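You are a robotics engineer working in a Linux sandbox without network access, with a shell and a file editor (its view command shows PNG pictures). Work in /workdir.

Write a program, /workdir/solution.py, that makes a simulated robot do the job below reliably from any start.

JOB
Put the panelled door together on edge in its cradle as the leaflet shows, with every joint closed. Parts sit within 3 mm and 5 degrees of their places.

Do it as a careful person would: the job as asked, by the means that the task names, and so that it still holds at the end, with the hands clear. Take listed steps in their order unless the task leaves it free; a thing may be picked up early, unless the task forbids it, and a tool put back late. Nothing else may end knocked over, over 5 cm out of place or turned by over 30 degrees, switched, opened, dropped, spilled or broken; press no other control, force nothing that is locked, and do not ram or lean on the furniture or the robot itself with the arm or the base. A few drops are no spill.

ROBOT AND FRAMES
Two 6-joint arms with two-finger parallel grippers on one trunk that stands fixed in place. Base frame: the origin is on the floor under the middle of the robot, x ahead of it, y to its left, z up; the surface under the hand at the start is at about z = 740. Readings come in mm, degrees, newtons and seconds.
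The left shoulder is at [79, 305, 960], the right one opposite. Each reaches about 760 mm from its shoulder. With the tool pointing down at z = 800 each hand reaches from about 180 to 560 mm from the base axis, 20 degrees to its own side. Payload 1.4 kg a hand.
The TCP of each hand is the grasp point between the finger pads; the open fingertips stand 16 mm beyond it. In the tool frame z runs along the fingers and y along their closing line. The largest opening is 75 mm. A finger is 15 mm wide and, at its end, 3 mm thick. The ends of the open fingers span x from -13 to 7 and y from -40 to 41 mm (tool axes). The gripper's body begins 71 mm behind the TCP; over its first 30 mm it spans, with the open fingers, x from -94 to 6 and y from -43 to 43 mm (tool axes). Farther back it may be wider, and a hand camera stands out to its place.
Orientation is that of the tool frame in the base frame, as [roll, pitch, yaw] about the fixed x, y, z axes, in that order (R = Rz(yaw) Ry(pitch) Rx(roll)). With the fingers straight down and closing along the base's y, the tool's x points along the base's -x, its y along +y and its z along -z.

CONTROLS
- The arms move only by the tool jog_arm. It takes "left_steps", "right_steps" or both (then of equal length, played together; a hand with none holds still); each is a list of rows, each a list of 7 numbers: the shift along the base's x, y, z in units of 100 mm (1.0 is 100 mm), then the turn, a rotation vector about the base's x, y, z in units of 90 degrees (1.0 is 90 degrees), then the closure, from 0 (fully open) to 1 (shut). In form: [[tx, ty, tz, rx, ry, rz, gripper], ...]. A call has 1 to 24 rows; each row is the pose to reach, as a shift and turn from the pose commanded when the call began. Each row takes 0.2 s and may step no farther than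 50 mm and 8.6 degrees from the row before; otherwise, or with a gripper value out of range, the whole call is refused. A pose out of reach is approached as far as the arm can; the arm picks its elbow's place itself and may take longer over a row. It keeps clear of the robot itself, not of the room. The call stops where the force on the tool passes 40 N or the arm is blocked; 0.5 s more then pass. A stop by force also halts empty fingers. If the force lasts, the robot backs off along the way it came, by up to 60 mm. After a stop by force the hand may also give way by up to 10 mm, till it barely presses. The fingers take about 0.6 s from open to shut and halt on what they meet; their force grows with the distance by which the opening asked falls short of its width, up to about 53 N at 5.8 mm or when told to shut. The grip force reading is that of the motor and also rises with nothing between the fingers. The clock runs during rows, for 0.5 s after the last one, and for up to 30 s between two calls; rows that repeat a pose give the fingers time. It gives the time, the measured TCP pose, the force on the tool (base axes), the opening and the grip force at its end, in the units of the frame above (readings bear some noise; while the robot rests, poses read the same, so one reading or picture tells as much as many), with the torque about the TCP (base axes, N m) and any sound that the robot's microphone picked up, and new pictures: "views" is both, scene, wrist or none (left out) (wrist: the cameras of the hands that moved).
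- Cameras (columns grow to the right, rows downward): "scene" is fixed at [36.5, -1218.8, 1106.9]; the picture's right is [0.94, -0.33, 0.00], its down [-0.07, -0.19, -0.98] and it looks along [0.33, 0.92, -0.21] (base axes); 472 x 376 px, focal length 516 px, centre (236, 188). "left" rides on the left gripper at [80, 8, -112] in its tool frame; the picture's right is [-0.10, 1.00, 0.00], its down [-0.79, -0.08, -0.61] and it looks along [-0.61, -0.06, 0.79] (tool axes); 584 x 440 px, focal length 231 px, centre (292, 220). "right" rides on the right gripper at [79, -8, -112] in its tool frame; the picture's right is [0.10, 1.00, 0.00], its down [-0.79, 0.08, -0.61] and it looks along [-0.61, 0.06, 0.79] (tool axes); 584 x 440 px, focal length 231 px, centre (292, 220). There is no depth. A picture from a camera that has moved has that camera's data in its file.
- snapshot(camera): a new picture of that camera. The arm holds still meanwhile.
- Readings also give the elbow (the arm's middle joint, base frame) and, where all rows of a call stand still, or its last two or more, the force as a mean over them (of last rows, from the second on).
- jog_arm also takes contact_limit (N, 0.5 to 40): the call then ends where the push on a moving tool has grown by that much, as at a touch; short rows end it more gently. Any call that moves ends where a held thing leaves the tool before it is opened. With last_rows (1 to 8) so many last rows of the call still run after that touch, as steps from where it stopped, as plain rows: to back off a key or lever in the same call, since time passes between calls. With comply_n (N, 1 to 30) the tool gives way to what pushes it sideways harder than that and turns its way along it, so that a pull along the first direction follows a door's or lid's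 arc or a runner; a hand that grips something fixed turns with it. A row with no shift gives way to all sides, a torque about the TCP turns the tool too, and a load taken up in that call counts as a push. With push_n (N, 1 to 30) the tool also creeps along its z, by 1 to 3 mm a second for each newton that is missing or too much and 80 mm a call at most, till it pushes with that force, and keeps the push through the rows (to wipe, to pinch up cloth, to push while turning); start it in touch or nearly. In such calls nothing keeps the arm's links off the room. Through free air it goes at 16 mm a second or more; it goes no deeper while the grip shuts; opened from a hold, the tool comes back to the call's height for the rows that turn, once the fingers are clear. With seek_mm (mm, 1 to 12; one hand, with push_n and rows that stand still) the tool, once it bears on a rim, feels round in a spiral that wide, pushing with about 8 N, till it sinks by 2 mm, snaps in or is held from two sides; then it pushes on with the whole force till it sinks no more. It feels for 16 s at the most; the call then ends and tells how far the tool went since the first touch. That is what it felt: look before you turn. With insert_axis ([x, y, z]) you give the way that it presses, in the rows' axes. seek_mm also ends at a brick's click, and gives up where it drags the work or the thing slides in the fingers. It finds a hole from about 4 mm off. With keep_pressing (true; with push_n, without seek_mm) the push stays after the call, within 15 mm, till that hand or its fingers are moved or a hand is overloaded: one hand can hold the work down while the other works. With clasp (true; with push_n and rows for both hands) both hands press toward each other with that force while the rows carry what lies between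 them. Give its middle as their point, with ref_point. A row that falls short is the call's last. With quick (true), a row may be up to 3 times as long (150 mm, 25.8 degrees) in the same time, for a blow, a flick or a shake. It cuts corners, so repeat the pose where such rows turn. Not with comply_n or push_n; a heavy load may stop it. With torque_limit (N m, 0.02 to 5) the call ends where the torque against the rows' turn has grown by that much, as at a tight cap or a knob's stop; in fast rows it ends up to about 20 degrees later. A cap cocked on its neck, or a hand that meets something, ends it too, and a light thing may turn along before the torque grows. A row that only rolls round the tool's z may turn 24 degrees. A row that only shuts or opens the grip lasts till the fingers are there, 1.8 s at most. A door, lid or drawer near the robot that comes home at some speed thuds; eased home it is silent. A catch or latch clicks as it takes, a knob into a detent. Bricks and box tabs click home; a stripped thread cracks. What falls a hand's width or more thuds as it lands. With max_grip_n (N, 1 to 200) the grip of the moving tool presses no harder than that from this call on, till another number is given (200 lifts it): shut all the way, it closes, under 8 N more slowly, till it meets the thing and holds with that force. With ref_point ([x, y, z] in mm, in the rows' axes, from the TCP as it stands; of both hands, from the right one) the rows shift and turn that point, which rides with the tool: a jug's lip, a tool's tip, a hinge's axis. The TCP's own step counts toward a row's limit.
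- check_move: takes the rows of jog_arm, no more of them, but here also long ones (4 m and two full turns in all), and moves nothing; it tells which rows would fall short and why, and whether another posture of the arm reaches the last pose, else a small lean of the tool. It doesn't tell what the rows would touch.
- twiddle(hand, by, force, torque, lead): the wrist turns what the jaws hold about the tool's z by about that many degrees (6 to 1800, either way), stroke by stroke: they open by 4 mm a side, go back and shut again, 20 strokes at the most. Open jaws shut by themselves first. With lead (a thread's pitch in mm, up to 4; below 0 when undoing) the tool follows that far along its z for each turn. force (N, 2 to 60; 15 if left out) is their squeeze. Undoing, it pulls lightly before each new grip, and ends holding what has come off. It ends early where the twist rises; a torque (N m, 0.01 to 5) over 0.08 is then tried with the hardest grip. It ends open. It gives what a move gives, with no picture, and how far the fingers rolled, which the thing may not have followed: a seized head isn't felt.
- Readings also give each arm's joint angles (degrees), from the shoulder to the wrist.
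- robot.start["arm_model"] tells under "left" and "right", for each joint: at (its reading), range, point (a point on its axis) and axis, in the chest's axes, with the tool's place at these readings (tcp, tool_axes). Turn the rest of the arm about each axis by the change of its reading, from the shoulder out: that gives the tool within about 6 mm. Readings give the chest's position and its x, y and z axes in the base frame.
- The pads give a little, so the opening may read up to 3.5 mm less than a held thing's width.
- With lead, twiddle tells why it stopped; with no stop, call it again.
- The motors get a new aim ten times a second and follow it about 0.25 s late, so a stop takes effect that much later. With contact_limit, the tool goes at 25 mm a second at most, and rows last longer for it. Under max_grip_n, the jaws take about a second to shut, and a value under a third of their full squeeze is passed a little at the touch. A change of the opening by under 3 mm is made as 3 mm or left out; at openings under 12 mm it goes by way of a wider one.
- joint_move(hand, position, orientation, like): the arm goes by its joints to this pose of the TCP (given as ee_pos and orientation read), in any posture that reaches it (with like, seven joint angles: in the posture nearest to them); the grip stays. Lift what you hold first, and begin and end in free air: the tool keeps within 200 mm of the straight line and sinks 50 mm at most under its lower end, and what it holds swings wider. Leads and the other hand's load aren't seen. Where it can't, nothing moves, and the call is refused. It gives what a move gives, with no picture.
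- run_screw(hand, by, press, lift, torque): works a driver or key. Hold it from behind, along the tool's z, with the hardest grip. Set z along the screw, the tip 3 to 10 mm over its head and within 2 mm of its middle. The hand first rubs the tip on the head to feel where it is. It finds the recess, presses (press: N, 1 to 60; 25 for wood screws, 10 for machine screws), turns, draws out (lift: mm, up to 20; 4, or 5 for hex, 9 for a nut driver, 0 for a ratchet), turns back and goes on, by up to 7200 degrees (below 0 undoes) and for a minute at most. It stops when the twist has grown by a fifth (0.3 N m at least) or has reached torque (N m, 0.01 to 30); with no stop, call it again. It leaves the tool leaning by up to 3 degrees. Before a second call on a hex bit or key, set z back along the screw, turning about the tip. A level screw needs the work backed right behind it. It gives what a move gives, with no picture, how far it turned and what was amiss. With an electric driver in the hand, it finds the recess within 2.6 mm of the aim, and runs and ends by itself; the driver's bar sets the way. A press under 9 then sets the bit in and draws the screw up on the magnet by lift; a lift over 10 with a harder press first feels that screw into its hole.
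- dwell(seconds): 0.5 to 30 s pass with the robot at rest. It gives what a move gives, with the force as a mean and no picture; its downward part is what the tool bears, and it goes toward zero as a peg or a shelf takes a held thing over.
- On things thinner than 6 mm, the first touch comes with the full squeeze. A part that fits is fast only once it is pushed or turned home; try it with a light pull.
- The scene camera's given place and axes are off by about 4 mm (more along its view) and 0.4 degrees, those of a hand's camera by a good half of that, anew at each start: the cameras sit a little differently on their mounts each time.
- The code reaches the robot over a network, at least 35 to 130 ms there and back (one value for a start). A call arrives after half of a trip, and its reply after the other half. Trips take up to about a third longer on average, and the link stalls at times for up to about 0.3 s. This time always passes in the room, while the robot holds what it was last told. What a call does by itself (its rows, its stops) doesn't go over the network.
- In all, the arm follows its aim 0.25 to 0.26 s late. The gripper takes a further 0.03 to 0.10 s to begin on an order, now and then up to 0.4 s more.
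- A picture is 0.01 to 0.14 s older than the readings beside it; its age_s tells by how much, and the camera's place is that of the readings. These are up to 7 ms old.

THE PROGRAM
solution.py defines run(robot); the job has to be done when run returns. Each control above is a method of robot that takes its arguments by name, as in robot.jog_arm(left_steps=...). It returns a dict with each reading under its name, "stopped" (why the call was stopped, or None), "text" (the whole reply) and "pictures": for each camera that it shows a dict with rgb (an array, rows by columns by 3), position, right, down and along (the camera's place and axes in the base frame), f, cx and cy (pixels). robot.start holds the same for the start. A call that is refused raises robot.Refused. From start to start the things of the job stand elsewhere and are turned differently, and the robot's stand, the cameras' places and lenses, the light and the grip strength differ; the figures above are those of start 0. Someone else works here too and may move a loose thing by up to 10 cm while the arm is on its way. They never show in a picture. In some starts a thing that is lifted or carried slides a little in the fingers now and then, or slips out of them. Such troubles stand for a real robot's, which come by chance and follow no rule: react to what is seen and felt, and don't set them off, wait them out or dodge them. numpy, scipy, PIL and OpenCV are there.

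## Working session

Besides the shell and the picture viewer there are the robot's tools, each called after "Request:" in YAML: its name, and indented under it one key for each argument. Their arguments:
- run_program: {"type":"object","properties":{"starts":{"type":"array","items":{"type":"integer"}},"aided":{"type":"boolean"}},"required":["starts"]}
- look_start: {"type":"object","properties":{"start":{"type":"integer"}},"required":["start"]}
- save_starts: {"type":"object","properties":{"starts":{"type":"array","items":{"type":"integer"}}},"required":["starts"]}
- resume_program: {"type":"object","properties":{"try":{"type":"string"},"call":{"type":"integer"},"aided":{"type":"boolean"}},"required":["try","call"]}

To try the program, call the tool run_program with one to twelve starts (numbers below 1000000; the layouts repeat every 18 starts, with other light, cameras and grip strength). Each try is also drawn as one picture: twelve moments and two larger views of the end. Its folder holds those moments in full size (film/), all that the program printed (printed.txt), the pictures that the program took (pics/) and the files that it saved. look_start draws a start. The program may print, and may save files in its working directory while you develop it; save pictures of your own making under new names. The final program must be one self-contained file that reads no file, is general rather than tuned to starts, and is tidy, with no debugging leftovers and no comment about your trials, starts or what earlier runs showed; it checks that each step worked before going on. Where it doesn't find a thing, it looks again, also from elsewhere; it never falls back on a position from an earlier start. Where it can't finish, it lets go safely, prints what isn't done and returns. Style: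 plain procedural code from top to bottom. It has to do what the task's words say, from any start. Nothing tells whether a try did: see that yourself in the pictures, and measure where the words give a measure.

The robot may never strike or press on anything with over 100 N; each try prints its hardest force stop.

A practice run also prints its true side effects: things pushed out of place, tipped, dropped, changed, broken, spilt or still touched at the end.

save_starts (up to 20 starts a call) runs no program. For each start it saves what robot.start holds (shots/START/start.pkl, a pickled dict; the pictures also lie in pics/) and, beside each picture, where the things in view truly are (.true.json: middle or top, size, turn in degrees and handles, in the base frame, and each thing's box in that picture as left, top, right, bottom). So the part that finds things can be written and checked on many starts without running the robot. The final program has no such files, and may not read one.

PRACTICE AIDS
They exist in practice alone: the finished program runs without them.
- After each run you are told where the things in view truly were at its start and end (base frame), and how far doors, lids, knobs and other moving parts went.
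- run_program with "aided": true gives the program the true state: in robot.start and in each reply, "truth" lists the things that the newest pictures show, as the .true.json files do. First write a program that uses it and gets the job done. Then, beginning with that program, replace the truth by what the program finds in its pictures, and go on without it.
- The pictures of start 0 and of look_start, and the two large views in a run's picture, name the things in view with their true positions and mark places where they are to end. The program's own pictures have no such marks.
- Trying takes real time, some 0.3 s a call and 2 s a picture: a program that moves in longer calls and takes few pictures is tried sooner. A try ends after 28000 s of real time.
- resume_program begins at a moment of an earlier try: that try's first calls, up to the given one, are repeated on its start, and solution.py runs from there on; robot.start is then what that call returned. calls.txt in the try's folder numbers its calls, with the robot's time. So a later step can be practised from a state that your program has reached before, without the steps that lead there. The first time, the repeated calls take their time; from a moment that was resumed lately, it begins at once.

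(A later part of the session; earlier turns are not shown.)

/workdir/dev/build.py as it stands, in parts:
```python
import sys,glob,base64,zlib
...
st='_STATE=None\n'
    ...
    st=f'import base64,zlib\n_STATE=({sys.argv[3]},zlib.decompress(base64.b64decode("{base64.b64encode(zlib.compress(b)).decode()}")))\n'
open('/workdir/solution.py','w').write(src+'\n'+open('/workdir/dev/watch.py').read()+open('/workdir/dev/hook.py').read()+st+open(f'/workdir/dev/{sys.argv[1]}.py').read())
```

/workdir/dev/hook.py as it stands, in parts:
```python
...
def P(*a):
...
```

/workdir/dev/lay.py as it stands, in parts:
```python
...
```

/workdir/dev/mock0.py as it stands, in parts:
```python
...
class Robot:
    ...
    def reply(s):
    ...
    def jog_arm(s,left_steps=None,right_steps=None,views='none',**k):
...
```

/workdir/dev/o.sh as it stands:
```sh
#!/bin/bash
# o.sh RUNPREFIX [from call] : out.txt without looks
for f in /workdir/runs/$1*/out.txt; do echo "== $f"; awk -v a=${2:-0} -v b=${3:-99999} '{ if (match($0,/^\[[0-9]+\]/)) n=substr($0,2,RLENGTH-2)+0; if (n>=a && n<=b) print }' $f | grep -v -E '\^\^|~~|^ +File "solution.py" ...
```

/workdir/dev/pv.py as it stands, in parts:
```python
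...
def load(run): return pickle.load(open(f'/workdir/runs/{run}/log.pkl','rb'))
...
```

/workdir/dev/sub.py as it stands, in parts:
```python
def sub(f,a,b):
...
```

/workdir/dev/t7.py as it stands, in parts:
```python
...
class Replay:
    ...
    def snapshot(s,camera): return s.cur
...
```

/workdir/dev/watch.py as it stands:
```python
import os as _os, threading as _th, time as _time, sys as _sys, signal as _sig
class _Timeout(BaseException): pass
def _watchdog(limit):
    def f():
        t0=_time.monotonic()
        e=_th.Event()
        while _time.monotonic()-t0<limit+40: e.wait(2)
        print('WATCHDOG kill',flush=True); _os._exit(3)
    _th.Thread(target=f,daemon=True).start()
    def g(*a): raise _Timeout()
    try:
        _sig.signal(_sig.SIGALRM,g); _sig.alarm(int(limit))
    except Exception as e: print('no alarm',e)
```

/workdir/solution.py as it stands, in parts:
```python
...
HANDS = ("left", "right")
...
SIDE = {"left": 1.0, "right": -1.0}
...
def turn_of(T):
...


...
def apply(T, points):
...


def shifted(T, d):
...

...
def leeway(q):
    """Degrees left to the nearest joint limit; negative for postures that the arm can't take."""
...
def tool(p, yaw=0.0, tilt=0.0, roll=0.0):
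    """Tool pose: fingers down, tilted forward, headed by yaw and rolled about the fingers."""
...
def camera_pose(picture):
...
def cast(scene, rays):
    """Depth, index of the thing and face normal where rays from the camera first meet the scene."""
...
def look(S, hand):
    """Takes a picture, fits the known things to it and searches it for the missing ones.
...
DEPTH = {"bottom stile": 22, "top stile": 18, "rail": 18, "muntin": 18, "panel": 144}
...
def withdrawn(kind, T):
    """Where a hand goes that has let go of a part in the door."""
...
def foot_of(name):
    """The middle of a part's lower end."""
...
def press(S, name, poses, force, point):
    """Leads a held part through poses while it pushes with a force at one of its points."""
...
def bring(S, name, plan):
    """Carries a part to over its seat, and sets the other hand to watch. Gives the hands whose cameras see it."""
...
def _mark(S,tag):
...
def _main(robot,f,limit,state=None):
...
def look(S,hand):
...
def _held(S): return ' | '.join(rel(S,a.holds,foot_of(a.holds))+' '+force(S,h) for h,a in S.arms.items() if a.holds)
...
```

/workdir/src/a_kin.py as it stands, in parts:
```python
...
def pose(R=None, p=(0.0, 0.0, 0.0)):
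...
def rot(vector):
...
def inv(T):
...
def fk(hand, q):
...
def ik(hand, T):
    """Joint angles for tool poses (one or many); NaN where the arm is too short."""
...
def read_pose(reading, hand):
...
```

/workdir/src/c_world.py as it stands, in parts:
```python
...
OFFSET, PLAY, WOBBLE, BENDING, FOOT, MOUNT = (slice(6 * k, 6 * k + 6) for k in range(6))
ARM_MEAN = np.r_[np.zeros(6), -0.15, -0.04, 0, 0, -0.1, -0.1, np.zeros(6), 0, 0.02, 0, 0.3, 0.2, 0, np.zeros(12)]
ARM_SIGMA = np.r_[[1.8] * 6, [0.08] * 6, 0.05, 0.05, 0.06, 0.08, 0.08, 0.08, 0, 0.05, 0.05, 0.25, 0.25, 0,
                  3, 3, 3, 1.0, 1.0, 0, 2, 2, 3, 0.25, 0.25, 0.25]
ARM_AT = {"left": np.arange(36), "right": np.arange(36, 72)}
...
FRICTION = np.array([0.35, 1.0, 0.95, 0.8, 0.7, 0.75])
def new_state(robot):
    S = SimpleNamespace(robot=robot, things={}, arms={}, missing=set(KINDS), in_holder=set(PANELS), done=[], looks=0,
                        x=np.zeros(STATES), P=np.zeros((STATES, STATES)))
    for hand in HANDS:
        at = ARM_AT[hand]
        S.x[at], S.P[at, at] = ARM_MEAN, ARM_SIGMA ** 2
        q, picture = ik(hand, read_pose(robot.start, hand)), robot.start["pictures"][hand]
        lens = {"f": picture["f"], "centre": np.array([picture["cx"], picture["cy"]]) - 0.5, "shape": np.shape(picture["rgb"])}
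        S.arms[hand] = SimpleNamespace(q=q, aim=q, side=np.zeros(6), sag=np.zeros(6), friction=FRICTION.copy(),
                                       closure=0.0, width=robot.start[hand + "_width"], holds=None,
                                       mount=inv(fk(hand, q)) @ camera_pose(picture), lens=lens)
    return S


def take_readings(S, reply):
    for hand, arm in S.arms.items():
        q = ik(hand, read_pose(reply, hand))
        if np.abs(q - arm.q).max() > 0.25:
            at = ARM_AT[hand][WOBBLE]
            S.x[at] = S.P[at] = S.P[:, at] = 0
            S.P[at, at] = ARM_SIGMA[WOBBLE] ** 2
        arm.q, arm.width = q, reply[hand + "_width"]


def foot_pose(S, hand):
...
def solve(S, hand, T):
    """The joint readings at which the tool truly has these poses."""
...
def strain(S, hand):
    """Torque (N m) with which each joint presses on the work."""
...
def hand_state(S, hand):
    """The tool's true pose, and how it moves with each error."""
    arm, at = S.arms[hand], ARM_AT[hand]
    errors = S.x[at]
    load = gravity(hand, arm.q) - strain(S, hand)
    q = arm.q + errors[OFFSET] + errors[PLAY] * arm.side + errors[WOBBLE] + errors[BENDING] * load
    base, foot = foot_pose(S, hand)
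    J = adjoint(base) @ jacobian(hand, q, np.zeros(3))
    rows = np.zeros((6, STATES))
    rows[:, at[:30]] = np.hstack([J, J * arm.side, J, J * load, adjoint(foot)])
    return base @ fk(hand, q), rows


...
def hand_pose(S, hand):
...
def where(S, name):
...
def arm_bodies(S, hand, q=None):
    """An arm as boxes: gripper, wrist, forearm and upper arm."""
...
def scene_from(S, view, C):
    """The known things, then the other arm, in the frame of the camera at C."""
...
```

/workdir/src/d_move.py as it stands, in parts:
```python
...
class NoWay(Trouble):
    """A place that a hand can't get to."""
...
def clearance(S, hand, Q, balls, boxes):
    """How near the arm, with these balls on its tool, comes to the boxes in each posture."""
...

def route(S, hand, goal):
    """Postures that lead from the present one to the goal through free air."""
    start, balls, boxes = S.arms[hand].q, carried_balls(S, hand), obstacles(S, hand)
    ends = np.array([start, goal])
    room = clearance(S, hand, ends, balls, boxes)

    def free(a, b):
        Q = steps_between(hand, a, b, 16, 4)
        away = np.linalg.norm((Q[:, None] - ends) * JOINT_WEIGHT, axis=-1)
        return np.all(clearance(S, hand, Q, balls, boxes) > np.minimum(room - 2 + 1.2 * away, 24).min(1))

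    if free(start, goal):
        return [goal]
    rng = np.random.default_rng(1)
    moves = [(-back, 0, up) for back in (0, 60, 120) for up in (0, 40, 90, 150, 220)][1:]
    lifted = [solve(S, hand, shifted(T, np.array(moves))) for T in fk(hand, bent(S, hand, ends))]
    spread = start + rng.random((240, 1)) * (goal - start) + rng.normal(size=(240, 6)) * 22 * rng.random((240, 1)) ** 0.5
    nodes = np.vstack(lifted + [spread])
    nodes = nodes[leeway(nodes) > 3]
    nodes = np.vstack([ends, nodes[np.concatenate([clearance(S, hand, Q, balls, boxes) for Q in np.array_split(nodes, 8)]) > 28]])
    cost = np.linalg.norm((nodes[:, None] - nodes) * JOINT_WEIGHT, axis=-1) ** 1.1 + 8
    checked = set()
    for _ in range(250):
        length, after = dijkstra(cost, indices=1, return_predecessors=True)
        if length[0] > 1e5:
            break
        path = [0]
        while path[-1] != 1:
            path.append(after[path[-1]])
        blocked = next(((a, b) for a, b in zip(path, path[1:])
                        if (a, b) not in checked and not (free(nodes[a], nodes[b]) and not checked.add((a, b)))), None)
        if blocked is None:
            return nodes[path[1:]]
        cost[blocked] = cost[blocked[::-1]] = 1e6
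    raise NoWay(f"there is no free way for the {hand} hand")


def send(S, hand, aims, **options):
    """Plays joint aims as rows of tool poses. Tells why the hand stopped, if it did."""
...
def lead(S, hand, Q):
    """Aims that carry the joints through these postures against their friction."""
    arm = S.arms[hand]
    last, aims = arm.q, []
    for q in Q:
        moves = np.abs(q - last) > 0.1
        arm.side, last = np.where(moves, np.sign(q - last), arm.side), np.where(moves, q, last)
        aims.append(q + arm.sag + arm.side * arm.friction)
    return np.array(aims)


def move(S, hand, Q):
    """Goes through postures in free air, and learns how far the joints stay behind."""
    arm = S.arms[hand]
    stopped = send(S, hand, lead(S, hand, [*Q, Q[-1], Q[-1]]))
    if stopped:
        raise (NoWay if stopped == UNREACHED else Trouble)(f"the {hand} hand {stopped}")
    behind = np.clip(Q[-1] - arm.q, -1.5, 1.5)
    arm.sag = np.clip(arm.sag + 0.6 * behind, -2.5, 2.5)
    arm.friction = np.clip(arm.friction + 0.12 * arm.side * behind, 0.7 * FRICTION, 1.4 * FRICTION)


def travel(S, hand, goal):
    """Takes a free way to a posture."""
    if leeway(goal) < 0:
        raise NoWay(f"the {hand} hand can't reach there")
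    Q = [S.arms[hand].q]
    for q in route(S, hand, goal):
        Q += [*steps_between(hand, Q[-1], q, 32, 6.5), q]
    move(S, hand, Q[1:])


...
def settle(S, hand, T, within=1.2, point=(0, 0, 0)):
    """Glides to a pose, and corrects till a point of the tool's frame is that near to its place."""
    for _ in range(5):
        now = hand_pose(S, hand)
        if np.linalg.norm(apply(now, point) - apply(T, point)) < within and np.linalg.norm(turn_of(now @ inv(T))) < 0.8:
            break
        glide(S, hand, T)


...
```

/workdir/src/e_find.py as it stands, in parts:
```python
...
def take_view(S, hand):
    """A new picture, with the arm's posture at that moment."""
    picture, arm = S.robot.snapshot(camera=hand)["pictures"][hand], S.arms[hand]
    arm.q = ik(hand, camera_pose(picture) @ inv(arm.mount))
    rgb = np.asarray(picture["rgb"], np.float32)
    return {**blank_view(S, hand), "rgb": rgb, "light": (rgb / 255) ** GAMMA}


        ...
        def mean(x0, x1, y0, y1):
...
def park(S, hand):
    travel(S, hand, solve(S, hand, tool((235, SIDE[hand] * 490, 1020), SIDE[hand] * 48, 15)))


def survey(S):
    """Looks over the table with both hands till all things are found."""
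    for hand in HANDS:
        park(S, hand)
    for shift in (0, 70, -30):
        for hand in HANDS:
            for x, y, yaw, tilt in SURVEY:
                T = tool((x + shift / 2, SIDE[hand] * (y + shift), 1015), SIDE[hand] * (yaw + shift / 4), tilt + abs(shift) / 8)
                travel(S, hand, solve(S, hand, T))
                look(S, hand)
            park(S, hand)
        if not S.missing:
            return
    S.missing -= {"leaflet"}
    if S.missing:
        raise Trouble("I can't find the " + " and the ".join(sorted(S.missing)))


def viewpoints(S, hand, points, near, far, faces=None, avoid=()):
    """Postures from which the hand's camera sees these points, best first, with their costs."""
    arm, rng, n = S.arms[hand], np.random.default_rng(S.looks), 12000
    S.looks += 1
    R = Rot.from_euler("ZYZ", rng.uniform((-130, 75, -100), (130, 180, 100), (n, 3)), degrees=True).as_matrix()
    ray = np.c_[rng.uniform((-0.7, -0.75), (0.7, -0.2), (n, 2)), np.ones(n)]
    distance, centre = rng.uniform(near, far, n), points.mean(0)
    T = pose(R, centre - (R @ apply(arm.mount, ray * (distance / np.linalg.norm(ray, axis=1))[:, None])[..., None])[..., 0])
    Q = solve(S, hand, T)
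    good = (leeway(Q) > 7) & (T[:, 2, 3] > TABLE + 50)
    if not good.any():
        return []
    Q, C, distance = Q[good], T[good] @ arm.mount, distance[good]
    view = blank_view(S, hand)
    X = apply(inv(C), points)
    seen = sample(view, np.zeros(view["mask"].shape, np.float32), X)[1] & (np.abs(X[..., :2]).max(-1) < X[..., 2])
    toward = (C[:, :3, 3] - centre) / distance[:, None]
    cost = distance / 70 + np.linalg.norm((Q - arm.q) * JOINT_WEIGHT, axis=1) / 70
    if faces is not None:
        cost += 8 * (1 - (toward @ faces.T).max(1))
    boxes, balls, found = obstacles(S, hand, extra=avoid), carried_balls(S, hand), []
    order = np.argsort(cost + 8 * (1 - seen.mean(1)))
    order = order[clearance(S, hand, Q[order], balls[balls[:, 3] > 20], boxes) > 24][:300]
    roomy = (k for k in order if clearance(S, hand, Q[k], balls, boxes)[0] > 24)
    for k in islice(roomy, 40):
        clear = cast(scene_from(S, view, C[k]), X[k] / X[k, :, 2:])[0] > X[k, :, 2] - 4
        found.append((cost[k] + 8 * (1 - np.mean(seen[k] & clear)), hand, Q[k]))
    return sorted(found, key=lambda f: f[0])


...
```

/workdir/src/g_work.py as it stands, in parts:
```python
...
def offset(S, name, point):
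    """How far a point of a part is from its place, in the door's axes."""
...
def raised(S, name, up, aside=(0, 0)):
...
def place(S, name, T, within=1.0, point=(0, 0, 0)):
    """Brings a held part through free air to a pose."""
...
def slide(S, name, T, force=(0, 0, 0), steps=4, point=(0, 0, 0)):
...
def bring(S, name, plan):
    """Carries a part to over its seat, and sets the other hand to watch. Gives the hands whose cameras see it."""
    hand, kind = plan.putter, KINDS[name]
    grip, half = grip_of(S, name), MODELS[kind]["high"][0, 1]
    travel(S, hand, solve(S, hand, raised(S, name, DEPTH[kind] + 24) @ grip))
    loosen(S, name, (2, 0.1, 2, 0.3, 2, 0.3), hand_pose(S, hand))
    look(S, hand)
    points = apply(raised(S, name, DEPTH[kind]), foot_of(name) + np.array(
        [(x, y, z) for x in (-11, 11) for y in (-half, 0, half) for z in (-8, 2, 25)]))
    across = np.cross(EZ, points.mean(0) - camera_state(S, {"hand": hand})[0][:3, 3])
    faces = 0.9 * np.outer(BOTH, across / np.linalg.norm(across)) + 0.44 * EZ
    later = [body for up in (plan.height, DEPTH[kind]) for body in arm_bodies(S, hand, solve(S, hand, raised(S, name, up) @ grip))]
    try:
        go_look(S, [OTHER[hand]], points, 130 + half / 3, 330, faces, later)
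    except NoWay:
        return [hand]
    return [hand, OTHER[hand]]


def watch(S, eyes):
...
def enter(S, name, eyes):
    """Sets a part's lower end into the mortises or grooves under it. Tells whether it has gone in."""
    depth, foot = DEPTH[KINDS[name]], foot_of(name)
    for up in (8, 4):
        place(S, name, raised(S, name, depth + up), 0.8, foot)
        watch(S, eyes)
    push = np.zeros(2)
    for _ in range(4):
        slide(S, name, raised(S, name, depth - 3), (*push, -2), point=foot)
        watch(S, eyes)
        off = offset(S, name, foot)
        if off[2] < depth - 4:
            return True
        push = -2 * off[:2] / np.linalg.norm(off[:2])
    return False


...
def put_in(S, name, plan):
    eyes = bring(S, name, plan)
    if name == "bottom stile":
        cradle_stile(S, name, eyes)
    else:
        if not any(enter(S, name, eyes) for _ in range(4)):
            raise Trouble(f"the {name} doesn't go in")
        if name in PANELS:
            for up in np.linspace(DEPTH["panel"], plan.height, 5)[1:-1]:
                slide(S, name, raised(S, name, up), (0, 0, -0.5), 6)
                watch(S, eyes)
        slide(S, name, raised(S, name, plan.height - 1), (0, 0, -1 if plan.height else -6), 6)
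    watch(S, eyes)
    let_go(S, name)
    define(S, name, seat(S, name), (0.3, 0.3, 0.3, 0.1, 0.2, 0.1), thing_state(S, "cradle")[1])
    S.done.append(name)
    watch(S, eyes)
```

View /workdir/runs/018_start35/film.png

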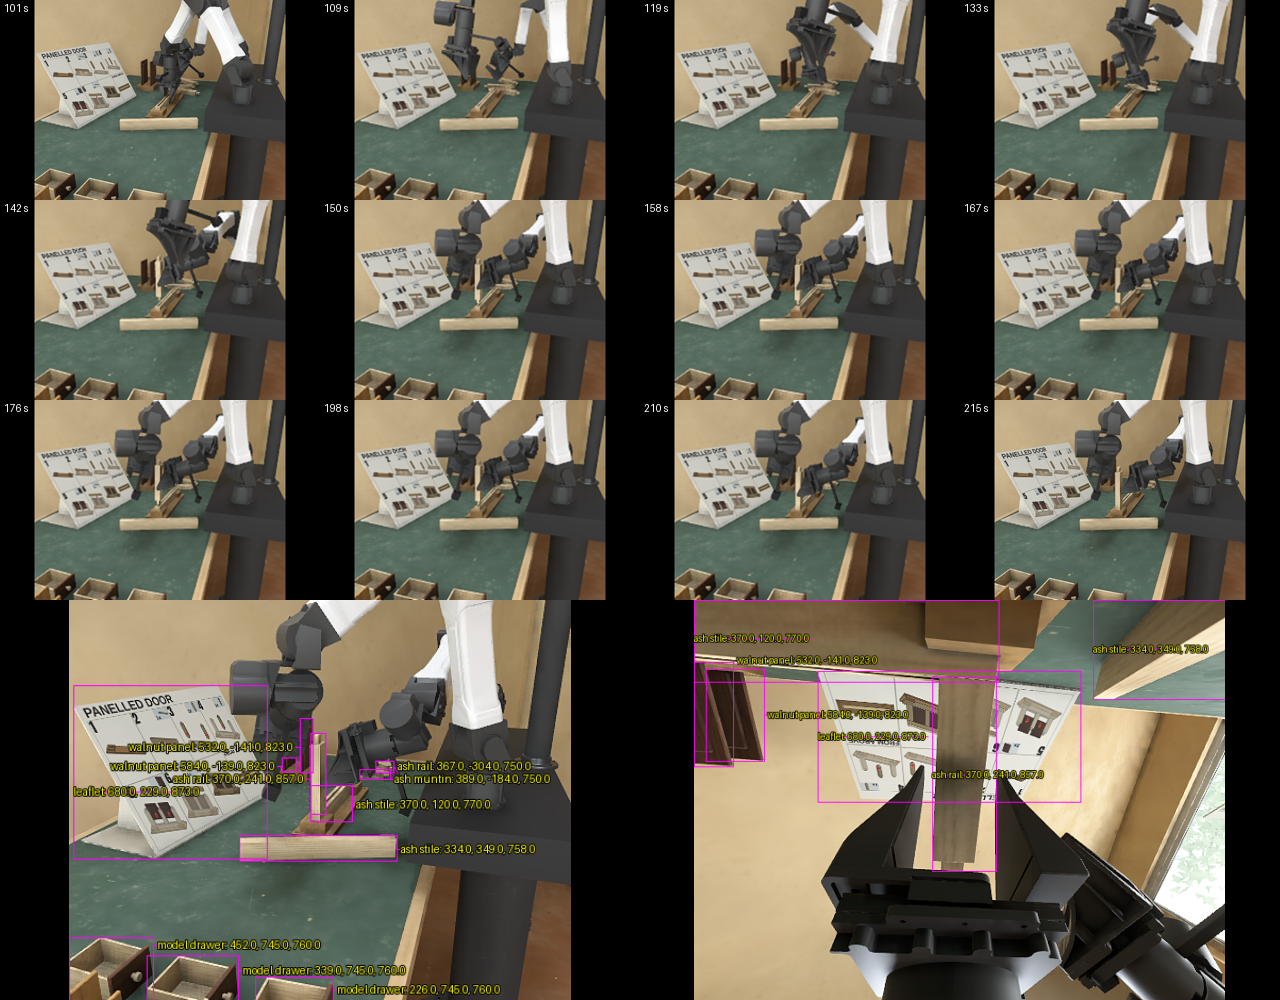

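```bash
cd /workdir; cat > dev/t13.py <<'E'
exec(open('/workdir/dev/base.py').read())
L=pickle.load(open(f'runs/{sys.argv[1]}/log.pkl','rb'));h=sys.argv[2]
for i,l in enumerate(L):
    if not int(sys.argv[3])<=l['n']<=int(sys.argv[4]): continue
    if l['name']=='jog_arm' and h+'_steps' in l['args']:
        a=pickle.loads(l['S'])['arms'][h];r=np.array(l['args'][h+'_steps'][-1]);A=fk(h,a.aim)
        aim=ik(h,pose(rot(r[3:6]*90)@A[:3,:3],A[:3,3]+r[:3]*100));q=ik(h,read_pose(l['reply'],h))
        print(l['n'],len(l['args'][h+'_steps']),'daim',aim-a.aim,'dq',q-a.q,'aim-q',aim-q)
E
python3 dev/t13.py 018_start35 right 94 170 | sed 's/  */ /g'
```

```text
95 16 daim [ 26.95 -6.68 -20.05 -1.38 48.34 -11.52] dq [ 27.01 -6.69 -20.01 1.01 44.91 -10.86] aim-q [ 0.29 -1.71 -1.3 -0.97 2.64 -1.27]
96 16 daim [ 18.98 25.7 -24.69 -30.56 27.89 26.43] dq [ 18.99 22.65 -23.72 -30.48 28.94 24.81] aim-q [ 0.29 1.34 -2.27 -1.06 1.59 0.34]
101 5 daim [ 0.27 2.09 0.08 -2.35 1.45 0.75] dq [ 0.22 2.2 -0.82 -1.94 1.6 0.51] aim-q [ 0.32 1.29 -1.44 -1.32 1.53 0.58]
102 3 daim [-0. 0.09 2.06 -0.4 0.04 0.13] dq [ 0.03 0.52 -0.06 0.12 0.11 0.78] aim-q [ 0.29 0.85 0.68 -1.85 1.46 -0.07]
103 3 daim [-0.02 -2.48 0.28 -0.49 -0.02 -1.43] dq [-0.03 -0.17 0.3 -1.06 -0.01 -0.81] aim-q [ 0.3 -1.45 0.66 -1.27 1.45 -0.68]
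104 3 daim [-0. -0.24 0.1 2.28 -0.01 -0.05] dq [ 0. -0.1 0.24 1.42 -0.05 -0.17] aim-q [ 0.3 -1.6 0.52 -0.41 1.5 -0.56]
105 4 daim [-0. -0.15 -0.07 -2.55 0.03 1.18] dq [ 0.01 0.08 0.36 -1.01 0.13 0.62] aim-q [ 0.28 -1.83 0.09 -1.94 1.39 -0. ]
108 3 daim [ 0.02 2.64 -2.09 1.82 0.1 0.28] dq [ 0.01 0.22 -1.78 0.98 0.03 0.24] aim-q [ 0.25 0.61 -0.32 -0.93 1.46 0.06]
109 4 daim [-0. 0.06 2.37 -2.24 -0.05 -1.13] dq [ 0.04 -0.13 0.76 -1.1 0.05 -0.06] aim-q [ 0.21 0.8 1.29 -2.07 1.35 -1. ]
110 4 daim [-0.04 0.13 0.26 1.75 -0.07 -0.23] dq [ 0.02 -0.05 1.67 -0.03 -0. -0.81] aim-q [ 0.15 0.98 -0.12 -0.28 1.29 -0.42]
111 4 daim [-0.05 0.17 -2.21 0.16 -0.06 1.4 ] dq [-0.03 0.24 -1.59 0.46 0.07 0.91] aim-q [ 0.13 0.91 -0.75 -0.58 1.15 0.08]
112 3 daim [-0.03 -0. 1.62 -1.7 -1.86 -1.06] dq [-0.02 -0.08 0.73 -1.15 -0.39 -0.31] aim-q [ 0.11 1. 0.15 -1.13 -0.32 -0.67]
115 6 daim [-0.03 1.38 1.04 1.99 0.58 -0.12] dq [ 0.05 0.43 0.47 -0.64 0.49 -0.13] aim-q [-0. 2.19 0.23 1.96 -0.21 -0.52]
118 6 daim [-1.36 0.26 -0.94 1.85 0.41 -1.34] dq [-0.33 0.48 -0.77 1.2 0.28 -0.63] aim-q [-1.04 1.91 0.14 2.59 -0.12 -1.3 ]
121 7 daim [ 0.89 -0.26 -1.06 -4.21 -3.49 3.56] dq [-0.03 0.16 -0.37 -0.15 -0.63 0.29] aim-q [-0.14 1.65 -0.92 -1.08 -2.97 2.06]
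124 6 daim [-1.12 0.15 0.33 1.84 2.94 -1.11] dq [-0.26 0.62 -1.07 1.06 0.16 0.4 ] aim-q [-1.05 1.28 0.31 -0.21 -0.18 0.52]
127 4 daim [ 0.72 -3.9 -1.72 1.56 -0.18 0.1 ] dq [-0.11 -0.25 -0.26 0.79 -0.25 0.47] aim-q [-0.29 -2.29 -1.35 0.79 -0.12 0.17]
128 4 daim [ 0.63 -0.67 -0.24 0.49 1.8 0. ] dq [ 0.26 -0.45 -0.57 1.12 0.33 0.05] aim-q [ 0.08 -2.51 -1.02 0.16 1.35 0.12]
129 3 daim [ 0.23 -0.32 1.52 -1.71 0.08 -1.12] dq [ 0.07 -0.56 0.32 -0.31 -0.01 -0.11] aim-q [ 0.24 -2.27 0.18 -1.25 1.44 -0.89]
130 3 daim [ 0.09 2.84 -1.45 0. 0.05 -0.2 ] dq [ 0.07 0.12 -0.08 -0.98 -0.02 -0.79] aim-q [ 0.25 0.46 -1.19 -0.26 1.51 -0.3 ]
131 3 daim [0.04 0.12 0.03 1.92 0.06 1.4 ] dq [ 0.01 0.14 -0.41 1.35 0.08 0.9 ] aim-q [ 0.28 0.44 -0.75 0.31 1.49 0.2 ]
134 3 daim [ 0.05 0.22 0.44 -0.53 -0.08 0.17] dq [ 0.02 0.28 -0.56 0.54 0.03 0.29] aim-q [ 0.29 0.66 -0.36 -0.2 1.4 0.22]
135 3 daim [ 0.01 0.2 1.67 -1.58 -0.04 -0.05] dq [ 0.05 -0.23 1.52 -1. 0.04 -0.13] aim-q [ 0.24 1.08 -0.21 -0.78 1.32 0.3 ]
136 3 daim [-0.03 0.3 -1.98 1.34 -1.67 0.02] dq [-0.03 0.41 -1.27 0.76 -0.08 0.19] aim-q [ 0.24 0.97 -0.92 -0.2 -0.27 0.13]
137 3 daim [-0.01 0.04 1.54 -1.42 -0.15 -1.15] dq [ 0.04 0.51 0.36 -0.57 -0.06 -0.36] aim-q [ 0.19 0.49 0.26 -1.05 -0.36 -0.67]
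138 3 daim [-0.04 -3.02 -1.43 1.23 -0.07 -0.08] dq [-0.09 0.04 -1.33 0.63 -0.07 -0.15] aim-q [ 0.25 -2.57 0.15 -0.45 -0.36 -0.6 ]
141 6 daim [-0. 0.88 3.2 -1.52 -1.21 1.18] dq [ 0.05 -0.92 2.5 -1.71 -0.81 -0.11] aim-q [ 0.16 -0.7 0.68 -0.08 -0.76 0.69]
144 6 daim [-0.84 3. -1.32 2.22 3.83 -0.6 ] dq [-0.33 0.37 -0.32 1.03 1. 0.08] aim-q [-0.37 1.91 -0.3 1.18 2.07 -0.01]
147 6 daim [ 0.73 -0.15 -0.64 -3.32 -2.83 1.96] dq [ 0.24 0.94 -1.57 0.46 0. 1.12] aim-q [ 0.08 1. 0.23 -2.32 -0.78 0.82]
150 6 daim [-0.73 0.47 0.39 4.09 2.8 -2.96] dq [-0.28 0.22 -0.19 0.65 0.2 -0.16] aim-q [-0.38 1.5 0.21 1.66 1.87 -1.84]
153 5 daim [ 0.56 -4.4 -1.99 -0.43 -2.38 0.78] dq [ 0.13 -0.01 -2.76 2.59 -0.14 -0.21] aim-q [ 0.05 -2.81 0.78 -1.16 -0.4 -0.85]
154 3 daim [ 0.09 -0.42 2. -1.76 -0.2 -0.13] dq [ 0.1 -0.63 1.64 -1.41 0.13 -0.59] aim-q [ 0.03 -2.6 1.15 -1.52 -0.72 -0.39]
155 3 daim [-0.04 0.05 -1.69 1.39 -0.25 1.32] dq [-0.08 0.04 -0.36 0.38 -0.33 0.7 ] aim-q [ 0.07 -2.59 -0.18 -0.5 -0.65 0.22]
158 3 daim [-0.02 3.02 1.69 -1.83 0.05 -1.08] dq [ 0.06 -0.05 0.37 -0.21 -0.11 -0.14] aim-q [-0.04 0.48 1.05 -1.93 -0.48 -0.71]
159 3 daim [-0.03 0.33 -1.49 -0.16 1.77 -0.17] dq [-0.03 -0.05 0.45 -1.12 0.05 -0.23] aim-q [-0.04 0.87 -0.89 -0.97 1.24 -0.65]
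160 3 daim [-0.02 0.3 -0.44 1.69 0.17 0.04] dq [-0.03 0.07 -0.04 -0.01 0.04 -0.36] aim-q [-0.03 1.1 -1.29 0.73 1.37 -0.25]
161 3 daim [-0. 0.26 -0.42 0.61 0.11 1.3 ] dq [-0.07 0.26 -0.86 1.71 -0.04 0.85] aim-q [ 0.04 1.1 -0.85 -0.36 1.51 0.2 ]
162 3 daim [ 0.05 0.1 1.76 -1.74 0.14 -1.12] dq [ 0.07 -0.02 1.27 -1.7 0.1 -0.65] aim-q [ 0.02 1.21 -0.36 -0.4 1.55 -0.28]
165 6 daim [-0.02 1.34 -0.71 1.62 -1.12 1.35] dq [-0.01 1.1 -0.59 0.31 0.27 0.84] aim-q [-0.01 1.68 -1.04 1.46 0.18 0.35]
168 8 daim [ 0.04 3.05 3.35 -1.38 -2.63 -1.06] dq [ 0.14 1.09 1.19 -2.62 0.62 -0.68] aim-q [-0.12 3.77 0.78 3.02 -2.98 0.03]
```

```bash
cd /workdir; cat > dev/t14.py <<'E'
exec(open('/workdir/dev/base.py').read())
L=pickle.load(open(f'runs/{sys.argv[1]}/log.pkl','rb'));h=sys.argv[2];ref=None
for i,l in enumerate(L):
    if not int(sys.argv[3])<=l['n']<=int(sys.argv[4]): continue
    if l['name']=='jog_arm' and h+'_steps' in l['args']:
        q=ik(h,read_pose(l['reply'],h));print('      q',q)
    if l['name']=='snapshot' and l['args']['camera']!=h:
        S=SimpleNamespace(**pickle.loads(l['after']));a=S.arms[h]
        T=inv(where(S,'cradle'))@hand_pose(S,h)
        if ref is None: ref=where(S,'cradle');base=foot_pose(S,h)[0]
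        e=ik(h,inv(base)@ref@T)-a.q
        try: e0
        except NameError: e0=e
        print(l['n'],'true-q',e-e0,'side',a.side,'strain',strain(S,h),'play',S.x[ARM_AT[h]][PLAY])
E
python3 dev/t14.py 018_start35 right 94 170 | sed 's/  */ /g' | cut -c1-150
```

```text
 q [ 54.15 43.05 66.68 62.95 121.1 19.89]
 q [ 73.14 65.7 42.96 32.48 150.04 44.7 ]
100 true-q [0. 0. 0. 0. 0. 0.] side [ 1. 1. -1. -1. 1. 1.] strain [ 0. 0.11 -0.08 0. 0.05 0. ] play [-0.15 -0.04 0.06 0.04 -0.1 -0.09]
 q [ 73.37 67.84 42.22 30.39 151.56 45.21]
 q [ 73.4 68.36 42.15 30.52 151.67 45.99]
 q [ 73.37 68.19 42.46 29.45 151.65 45.18]
 q [ 73.37 68.09 42.69 30.87 151.6 45.01]
 q [ 73.38 68.18 43.05 29.86 151.73 45.62]
107 true-q [ 0.04 0.04 0.11 -0.02 -0.06 0. ] side [ 1. -1. 1. -1. 1. 1.] strain [0. 0. 0. 0. 0. 0.] play [-0.15 -0.04 0.05 0.03 -0.11 -0.09]
 q [ 73.43 68.38 41.38 30.66 151.77 45.84]
 q [ 73.47 68.25 42.14 29.56 151.82 45.78]
 q [ 73.49 68.2 43.81 29.53 151.82 44.97]
 q [ 73.46 68.44 42.23 29.99 151.89 45.88]
 q [ 73.45 68.36 42.95 28.83 151.51 45.56]
114 true-q [ 0.04 -0.04 -0. 0.12 0.04 0.22] side [ 1. 1. 1. -1. -1. -1.] strain [0. 0.3 0. 0. 0. 0. ] play [-0.15 -0.05 0.04 0.03 -0.08 -0.1 ]
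 q [ 73.53 68.54 43.91 27.75 151.97 45.29]
117 true-q [ 0.15 -0.11 -0.01 0.08 0.02 0.29] side [ 1. 1. 1. 1. 1. -1.] strain [0. 1.54 0. 0.28 0. 0. ] play [-0.14 -0.05 0.04 0.03 -0.08 -0.1 ]
 q [ 73.21 69.08 43.06 28.97 152.3 44.73]
120 true-q [ 0.36 -0.11 -0.04 0.09 0.05 0.35] side [-1. 1. -1. 1. -1. -1.] strain [-0.65 1.45 0. 0.46 0. -0. ] play [-0.15 -0.05 0.04 0.04 -0.07 -0.11
 q [ 73.2 69.08 43.05 28.43 151.66 44.92]
123 true-q [ 0.29 -0.04 -0.11 0.33 0.27 0.12] side [-1. 1. -1. 1. -1. 1.] strain [ 0. 0.99 0. 0. -0.44 0.22] play [-0.14 -0.06 0.04 0.05 -0.07 -0.11]
 q [ 72.99 69.6 42.15 29.4 151.81 45.36]
126 true-q [ 0.36 0.02 -0.15 0.14 0.1 0.22] side [-1. 1. -1. 1. -1. 1.] strain [-0.71 0.46 0. 0. 0. 0. ] play [-0.15 -0.05 0.04 0.03 -0.07 -0.1 ]
 q [ 72.94 69.28 42.1 29.96 151.57 45.81]
 q [ 73.2 68.83 41.53 31.07 151.9 45.86]
 q [ 73.27 68.26 41.85 30.77 151.88 45.75]
 q [ 73.35 68.38 41.77 29.78 151.86 44.96]
 q [ 73.36 68.53 41.36 31.13 151.95 45.86]
133 true-q [ 0.03 0.05 -0.11 0.16 0.01 0.15] side [ 1. 1. -1. 1. 1. 1.] strain [0. 0.48 0. 0. 0. 0. ] play [-0.15 -0.05 0.03 0.02 -0.07 -0.1 ]
 q [ 73.4 68.53 41.41 31.12 151.95 46.02]
 q [ 73.45 68.3 42.93 30.12 151.99 45.89]
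 q [ 73.42 68.71 41.66 30.88 151.91 46.09]
 q [ 73.46 69.23 42.02 30.31 151.85 45.73]
 q [ 73.37 69.27 40.7 30.94 151.78 45.58]
140 true-q [ 0.07 0.18 -0.12 0.26 0.11 0.31] side [ 1. -1. -1. 1. -1. -1.] strain [ 0. -0.24 0. 0. 0. 0. ] play [-0.15 -0.06 0.03 0.02 -0.06 -0.1 ]
 q [ 73.46 68.28 43.37 29.05 150.97 45.47]
143 true-q [ 0.04 0.09 -0.07 0.2 0.16 0.18] side [ 1. -1. 1. -1. -1. 1.] strain [ 0. 0. 0. 0. -0.06 0. ] play [-0.15 -0.05 0.03 0.02 -0.06 -0.09]
 q [ 73.14 68.67 43.03 30.02 151.97 45.57]
146 true-q [ 0.28 -0.04 -0.13 0.07 -0.08 0.18] side [ 1. 1. -1. 1. 1. 1.] strain [0. 2.53 0. 0.22 0.12 0. ] play [-0.14 -0.05 0.03 0.01 -0.06 -0.09]
 q [ 73.43 69.44 41.86 30.19 151.98 46.71]
149 true-q [ 0.06 -0.03 -0.1 0.29 0.09 0.14] side [ 1. 1. -1. 1. 1. 1.] strain [ 0. 1.37 0. 0. -0.05 0.02] play [-0.14 -0.06 0.02 0.02 -0.06 -0.09]
 q [ 73.16 69.4 42.27 30.31 152.14 46.4 ]
152 true-q [ 0.3 -0.04 -0.11 0.13 -0.05 0.33] side [ 1. 1. -1. 1. 1. -1.] strain [ 0. 1.82 0. 0.29 0.08 -0.13] play [-0.13 -0.06 0.02 0.02 -0.06 -0.09
 q [ 73.3 69.31 39.71 32.7 152.02 46.19]
 q [ 73.4 68.68 41.35 31.29 152.15 45.6 ]
 q [ 73.32 68.72 40.99 31.67 151.82 46.3 ]
157 true-q [ 0.12 0.16 -0.09 0.25 0.08 0.15] side [ 1. -1. -1. 1. -1. 1.] strain [ 0. -0.11 0. 0. 0. 0. ] play [-0.13 -0.06 0.02 0.02 -0.06 -0.09]
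 q [ 73.41 68.67 41.45 31.27 151.7 46.15]
 q [ 73.38 68.62 41.9 30.14 151.75 45.93]
 q [ 73.34 68.69 41.86 30.14 151.8 45.57]
 q [ 73.28 68.95 41. 31.84 151.76 46.42]
 q [ 73.34 68.93 42.27 30.14 151.86 45.76]
164 true-q [ 0.15 0.01 -0.13 0.18 -0.05 0.17] side [ 1. 1. 1. -1. 1. -1.] strain [0. 0.56 0. 0. 0.01 0. ] play [-0.13 -0.06 0.01 0.02 -0.06 -0.08]
 q [ 73.35 69.8 42.24 29.9 152.11 46.48]
167 true-q [ 0.13 -0.04 -0.13 0.24 0.04 0.22] side [ 1. 1. -1. 1. 1. 1.] strain [0. 1.07 0. 0.16 0. 0. ] play [-0.13 -0.06 0.01 0.02 -0.06 -0.08]
 q [ 73.5 70.77 43.77 26.96 152.65 45.75]
170 true-q [ 0.24 -0.16 -0.15 0.33 0.29 0.4 ] side [ 1. 1. 1. -1. 1. -1.] strain [ 0. 3.85 0.34 0.38 -0.47 0. ] play [-0.12 -0.06 0.01 0. -0.06 -0.08]
```

```bash
cd /workdir
python3 - <<'E'
exec(open('dev/sub.py').read())
sub('src/c_world.py','''def take_readings(S, reply):
    for hand, arm in S.arms.items():
        q = ik(hand, read_pose(reply, hand))
        if np.abs(q - arm.q).max() > 0.25:
            at = ARM_AT[hand][WOBBLE]
            S.x[at] = S.P[at] = S.P[:, at] = 0
            S.P[at, at] = ARM_SIGMA[WOBBLE] ** 2
        arm.q, arm.width = q, reply[hand + "_width"]
''','''def note_posture(S, hand, q):
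    arm, at = S.arms[hand], ARM_AT[hand][WOBBLE]
    if np.abs(q - arm.q).max() > 0.25:
        S.x[at] = S.P[at] = S.P[:, at] = 0
        S.P[at, at] = ARM_SIGMA[WOBBLE] ** 2
    arm.lash = np.where(np.abs(q - arm.q) > 2, arm.side, np.clip(arm.lash + (q - arm.q) / 0.16, -1, 1))
    arm.q = q


def take_readings(S, reply):
    for hand, arm in S.arms.items():
        note_posture(S, hand, ik(hand, read_pose(reply, hand)))
        arm.width = reply[hand + "_width"]
''')
sub('src/c_world.py','side=np.zeros(6), sag=np.zeros(6), friction=FRICTION.copy(),\n                                       closure','side=np.zeros(6), lash=np.zeros(6), sag=np.zeros(6),\n                                       friction=FRICTION.copy(), closure')
sub('src/c_world.py','errors[PLAY] * arm.side','errors[PLAY] * arm.lash')
sub('src/c_world.py','J * arm.side','J * arm.lash')
sub('src/c_world.py','0.05, 0.05, 0.06, 0.08, 0.08, 0.08, 0, 0.05','0.06, 0.07, 0.07, 0.1, 0.1, 0.1, 0, 0.05')
sub('src/e_find.py','''    picture, arm = S.robot.snapshot(camera=hand)["pictures"][hand], S.arms[hand]
    arm.q = ik(hand, camera_pose(picture) @ inv(arm.mount))
''','''    picture = S.robot.snapshot(camera=hand)["pictures"][hand]
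    note_posture(S, hand, ik(hand, camera_pose(picture) @ inv(S.arms[hand].mount)))
''')
sub('src/d_move.py','''def route(S, hand, goal):
    """Postures that lead from the present one to the goal through free air."""''','''def route(S, hand, goal, margin):
    """Postures that lead from the present one to the goal through free air, if there are any."""''')
sub('src/d_move.py','np.minimum(room - 2 + 1.2 * away, 24)','np.minimum(room - 2 + margin ** 2 / 480 * away, margin)')
sub('src/d_move.py','np.array_split(nodes, 8)]) > 28]])','np.array_split(nodes, 8)]) > margin + 4]])')
sub('src/d_move.py','rng = np.random.default_rng(1)','rng = np.random.default_rng(margin)')
sub('src/d_move.py','''            return nodes[path[1:]]
        cost[blocked] = cost[blocked[::-1]] = 1e6
    raise NoWay(f"there is no free way for the {hand} hand")
''','''            return list(nodes[path[1:]])
        cost[blocked] = cost[blocked[::-1]] = 1e6
    return []
''')
sub('src/d_move.py','''    if leeway(goal) < 0:
        raise NoWay(f"the {hand} hand can't reach there")
    Q = [S.arms[hand].q]
    for q in route(S, hand, goal):
''','''    way = leeway(goal) > 0 and (route(S, hand, goal, 24) or route(S, hand, goal, 12))
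    if not way:
        raise NoWay(f"there is no free way for the {hand} hand")
    Q = [S.arms[hand].q]
    for q in way:
''')
sub('src/d_move.py','''    last, aims = arm.q, []
    for q in Q:''','''    last, aims = arm.q, []
    friction = arm.friction * np.interp(np.abs(Q - arm.q).max(0), (1, 3), (0.75, 1))
    for q in Q:''')
sub('src/d_move.py','aims.append(q + arm.sag + arm.side * arm.friction)','aims.append(q + arm.sag + arm.side * friction)')
sub('src/d_move.py','''    stopped = send(S, hand, lead(S, hand, [*Q, Q[-1], Q[-1]]))''','''    far = np.abs(Q[-1] - arm.q) > 2
    stopped = send(S, hand, lead(S, hand, np.array([*Q, Q[-1], Q[-1]])))''')
sub('src/d_move.py','''    arm.sag = np.clip(arm.sag + 0.6 * behind, -2.5, 2.5)
    arm.friction = np.clip(arm.friction + 0.12 * arm.side * behind,''','''    arm.sag = np.clip(arm.sag + np.where(far, 0.6, 0.35) * behind, -2.5, 2.5)
    arm.friction = np.clip(arm.friction + 0.12 * far * arm.side * behind,''')
sub('src/d_move.py','''    for _ in range(5):
        now = hand_pose(S, hand)
        if np.linalg.norm(apply(now, point) - apply(T, point)) < within and np.linalg.norm(turn_of(now @ inv(T))) < 0.8:''','''    for _ in range(4):
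        now = hand_pose(S, hand)
        if np.linalg.norm(apply(now, point) - apply(T, point)) < within and np.linalg.norm(turn_of(now @ inv(T))) < 1.0:''')
sub('src/e_find.py','''def survey(S):
    """Looks over the table with both hands till all things are found."""
    for hand in HANDS:
        park(S, hand)
''','''def park_both(S):
    try:
        park(S, "left")
    except NoWay:
        pass
    for hand in ("right", "left"):
        park(S, hand)


def survey(S):
    """Looks over the table with both hands till all things are found."""
    park_both(S)
''')
sub('src/e_find.py','''    travel(S, hand, solve(S, hand, tool((235, SIDE[hand] * 490, 1020), SIDE[hand] * 48, 15)))
''','''    q = solve(S, hand, tool((235, SIDE[hand] * 490, 1020), SIDE[hand] * 48, 15))
    if np.abs(q - S.arms[hand].q).max() > 5:
        travel(S, hand, q)
''')
sub('src/e_find.py','''    roomy = (k for k in order if clearance(S, hand, Q[k], balls, boxes)[0] > 24)
    for k in islice(roomy, 40):
        clear = cast(scene_from(S, view, C[k]), X[k] / X[k, :, 2:])[0] > X[k, :, 2] - 4
        found.append((cost[k] + 8 * (1 - np.mean(seen[k] & clear)), hand, Q[k]))
''','''    rooms = ((k, clearance(S, hand, Q[k], balls, boxes)[0]) for k in order)
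    for k, room in islice(((k, room) for k, room in rooms if room > 24), 50):
        clear = cast(scene_from(S, view, C[k]), X[k] / X[k, :, 2:])[0] > X[k, :, 2] - 4
        found.append((cost[k] + 8 * (1 - np.mean(seen[k] & clear)) + max(45 - room, 0) / 25, hand, Q[k]))
''')
sub('src/g_work.py','''    later = [body for up in (plan.height, DEPTH[kind]) for body in arm_bodies(S, hand, solve(S, hand, raised(S, name, up) @ grip))]
''','''    lowest = raised(S, name, plan.height) @ grip
    later = [body for T in (lowest, withdrawn(kind, lowest)) for body in arm_bodies(S, hand, solve(S, hand, T))]
''')
sub('src/g_work.py','''    for up in (8, 4):
        place(S, name, raised(S, name, depth + up), 0.8, foot)
        watch(S, eyes)
    push = np.zeros(2)
    for _ in range(4):
        slide(S, name, raised(S, name, depth - 3), (*push, -2), point=foot)
        watch(S, eyes)
        off = offset(S, name, foot)
        if off[2] < depth - 4:
            return True
        push = -2 * off[:2] / np.linalg.norm(off[:2])
    return False
''','''    place(S, name, raised(S, name, depth + 9), 3, foot)
    watch(S, eyes)
    place(S, name, raised(S, name, depth + 4), 1.3, foot)
    push = np.zeros(2)
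    for k in range(5):
        slide(S, name, raised(S, name, depth - 2), (*push, -6 if k else -3), point=foot)
        watch(S, eyes)
        off = offset(S, name, foot)
        if off[2] < depth - 4:
            return True
        push = -3 * off[:2] / max(np.linalg.norm(off[:2]), 1)
    return False
''')
sub('src/g_work.py','''    S.done.append(name)
    watch(S, eyes)
''','''    S.done.append(name)
    watch(S, eyes)
    park_both(S)
''')
sub('dev/hook.py',"    _G.S=S\n","    _G.S=S\n    for a in S.arms.values(): a.lash=getattr(a,'lash',a.side)\n")
E
python3 dev/build.py ex10 018_start35 94;  python3 -m py_compile solution.py
```

```text
(no output)
```

Request:
resume_program:
  try: "018_start35"
  call: 94

```text
start 35: the program ran to its end; ended at 195 s after 57 calls; force stops 0; side effects: none; picture: runs/019_start35/film.png
truly, at the start (base frame, mm): ash stile middle [325.0, 594.0, 758.0], turned -154.0 degrees; ash stile middle [334.0, 349.0, 758.0], turned 21.0 degrees; ash rail middle [344.0, -100.0, 750.0], turned -99.0 degrees; ash rail middle [367.0, -304.0, 750.0], turned -125.0 degrees; ash muntin middle [389.0, -184.0, 750.0], turned -78.0 degrees; walnut panel middle [532.0, -141.0, 823.0], turned -88.0 degrees; walnut panel middle [584.0, -139.0, 823.0], turned -88.0 degrees; leaflet middle [680.0, 229.0, 873.0], turned -96.0 degrees
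truly, at the end (base frame, mm): ash stile middle [370.0, 120.0, 770.0], turned 90.0 degrees; ash stile middle [334.0, 349.0, 758.0], turned 21.0 degrees; ash rail middle [370.0, 242.0, 857.0], turned -90.0 degrees; ash rail middle [367.0, -304.0, 750.0], turned -125.0 degrees; ash muntin middle [389.0, -184.0, 750.0], turned -78.0 degrees; walnut panel middle [532.0, -141.0, 823.0], turned -88.0 degrees; walnut panel middle [584.0, -139.0, 823.0], turned -88.0 degrees; leaflet middle [680.0, 229.0, 873.0], turned -96.0 degrees; model drawer middle [226.0, 745.0, 760.0], turned -87.0 degrees; model drawer middle [339.0, 745.0, 760.0], turned -90.0 degrees; model drawer middle [452.0, 745.0, 760.0], turned -93.0 degrees
EXC NoWay('there is no free way for the right hand')
```

```bash
cd /workdir; dev/o.sh 019 90
```

```text
== /workdir/runs/019_start35/out.txt
[102] place first rail d=[-0.38 -0.9  25.11] turn=[-0.29  0.28  0.02] F=[-0.36 -1.94 -2.9 ] w=35.6
[104]    watch first rail d=[-0.62 -0.33 24.56] turn=[-0.24  0.31  0.31] F=[-0.36 -1.94 -2.9 ] w=35.6
[108] place first rail d=[ 0.98 -0.61 25.32] turn=[ 0.17 -0.18 -0.21] F=[-0.8  -1.75 -0.59] w=35.6
[109] press [ 0.  0. -3.] first rail d=[-0.22 -4.4  16.9 ] turn=[-0.87  0.2  -0.07] F=[-0.25  1.84  2.28] w=35.6
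[111]    watch first rail d=[-0.15 -3.34 17.25] turn=[-0.62  0.49  0.17] F=[-0.25  1.84  2.28] w=35.6
[112] press [ 0.14  3.   -6.  ] first rail d=[-0.96 -2.68 17.15] turn=[-0.54  0.38  0.17] F=[ -1.36 -10.75   4.24] w=35.6
[114]    watch first rail d=[-0.16 -2.96 17.25] turn=[-0.54  0.64  0.2 ] F=[ -1.36 -10.75   4.24] w=35.6
[115] press [ 0.17  3.   -6.  ] first rail d=[-0.22 -2.86 17.54] turn=[-0.52  0.6   0.18] F=[-0.28 -3.77  5.28] w=35.6
[117]    watch first rail d=[-0.36 -2.51 17.3 ] turn=[-0.44  0.66  0.26] F=[-0.28 -3.77  5.28] w=35.6
[118] press [ 0.43  2.97 -6.  ] first rail d=[-0.45 -2.34 17.37] turn=[-0.39  0.69  0.29] F=[-0.72 -2.88  5.  ] w=35.6
[120]    watch first rail d=[ 0.16 -1.97 17.33] turn=[-0.29  0.45  0.31] F=[-0.72 -2.88  5.  ] w=35.6
[121] press [-0.24  2.99 -6.  ] first rail d=[-0.3  -0.66 17.48] turn=[-0.35  0.26  0.27] F=[ 0.71 -0.44  5.43] w=35.6
[123]    watch first rail d=[-0.03 -1.58 17.27] turn=[-0.36  0.59  0.24] F=[ 0.71 -0.44  5.43] w=35.6
[127] place first rail d=[ 0.76  0.14 25.89] turn=[-0.04  0.05  0.04] F=[ 2.65 11.63 -1.71] w=35.6
[129]    watch first rail d=[ 1.09 -0.08 25.44] turn=[-0.04 -0.09  0.05] F=[ 2.65 11.63 -1.71] w=35.6
[133] place first rail d=[ 0.48 -2.13 19.43] turn=[-0.15 -0.09 -0.22] F=[ 0.94  5.56 -0.65] w=35.6
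[134] press [ 0.  0. -3.] first rail d=[-0.44 -1.63 17.91] turn=[-0.13  0.19  0.05] F=[ 0.   -0.72  1.09] w=35.6
[136]    watch first rail d=[-1.04 -0.7  17.9 ] turn=[0.1  0.19 0.29] F=[ 0.   -0.72  1.09] w=35.6
[137] press [ 2.48  1.68 -6.  ] first rail d=[-0.5   0.01 17.91] turn=[0.4  0.08 0.08] F=[ 0.09 -1.91  2.47] w=35.6
[139]    watch first rail d=[-0.93 -0.08 17.18] turn=[0.52 0.25 0.16] F=[ 0.09 -1.91  2.47] w=35.6
[140] press [ 2.79  0.23 -6.  ] first rail d=[ 0.29 -1.58 13.35] turn=[ 0.44  0.35 -0.06] F=[-1.48 -3.47  2.19] w=35.6
[142]    watch first rail d=[-0.35 -1.06 13.6 ] turn=[ 0.71  0.35 -0.08] F=[-1.48 -3.47  2.19] w=35.6
[143] press [ 0.  0. -6.] first rail d=[-0.15 -1.63  0.62] turn=[0.22 0.5  0.02] F=[-0.49 -3.97  4.04] w=35.6
[145]    watch first rail d=[-0.33 -0.67  0.87] turn=[0.62 0.58 0.17] F=[-0.49 -3.97  4.04] w=35.6
[150]    watch 
[151] Traceback (most recent call last):
    try: f(S)
    put_in(S,name,plan);_mark(S,'done '+name)
  File "solution.py", line 1411, in put_in
    park_both(S)
  File "solution.py", line 946, in park_both
    park(S, hand)
  File "solution.py", line 937, in park
    travel(S, hand, q)
  File "solution.py", line 718, in travel
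    raise NoWay(f"there is no free way for the {hand} hand")
<run_path>.NoWay: there is no free way for the right hand

[151] MARK end t=194.7 cpu=6 real=51
```

```bash
cd /workdir; cat > dev/ex11.py <<'E'
def _ex(S):
    _G.verbose=0;name='first rail';plan=S.plan;h=plan.putter;eyes=bring(S,name,plan);_mark(S,'hover');foot=foot_of(name);arm=S.arms[h]
    rng=np.random.default_rng(0)
    place(S,name,raised(S,name,28),2,foot);watch(S,eyes)
    for k in range(10):
        place(S,name,raised(S,name,26),1.5,foot)
        slide(S,name,raised(S,name,15),(0,0,0),3,foot)
        t=np.radians(np.arange(10)*72.)
        press(S,name,[where(S,name)]*12,np.r_[[(0,0,-5)],np.c_[2.5*np.cos(t),2.5*np.sin(t),-7+0*t],[(0,0,-5)]],foot)
        look(S,eyes[-1]);P('   POKE',k,_held(S))
        slide(S,name,raised(S,name,27),(0,0,0),3,foot)
    for k in range(4):
        a=k*np.pi/2+.6
        place(S,name,raised(S,name,21,(3*np.cos(a),3*np.sin(a))),1.5,foot)
        slide(S,name,raised(S,name,16,(3*np.cos(a),3*np.sin(a))),(0,0,0),3,foot);look(S,eyes[-1]);P('   START',_held(S))
        r=S.robot.jog_arm(right_steps=[[0,0,0,0,0,0,1]]*3,push_n=10,seek_mm=6,insert_axis=[0,0,-1]);take_readings(S,r)
        P(r['text'].split('right_elbow')[-1][:600],r['t']);look(S,eyes[-1]);P('   SEEK',_held(S))
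        d=offset(S,name,foot);A=fk(h,arm.aim);arm.aim=ik(h,shifted(A,read_pose(r,h)[:3,3]-A[:3,3]))
        slide(S,name,raised(S,name,45),(0,0,0),5,foot);P('aim-q',arm.aim-arm.q)
        T=fk(h,arm.q+(0,-1,0,0,0,0));r=S.robot.joint_move(hand=h,position=T[:3,3].tolist(),orientation=Rot.from_matrix(T[:3,:3]).as_euler('xyz',degrees=True).tolist());take_readings(S,r);arm.aim=ik(h,T);P('jm',arm.aim-arm.q,r['t'])
        place(S,name,raised(S,name,30),2,foot)
def run(robot): _main(robot,_ex,400,_STATE)
E
python3 dev/build.py ex11 018_start35 94;  python3 -m py_compile solution.py
```

```text
(no output)
```

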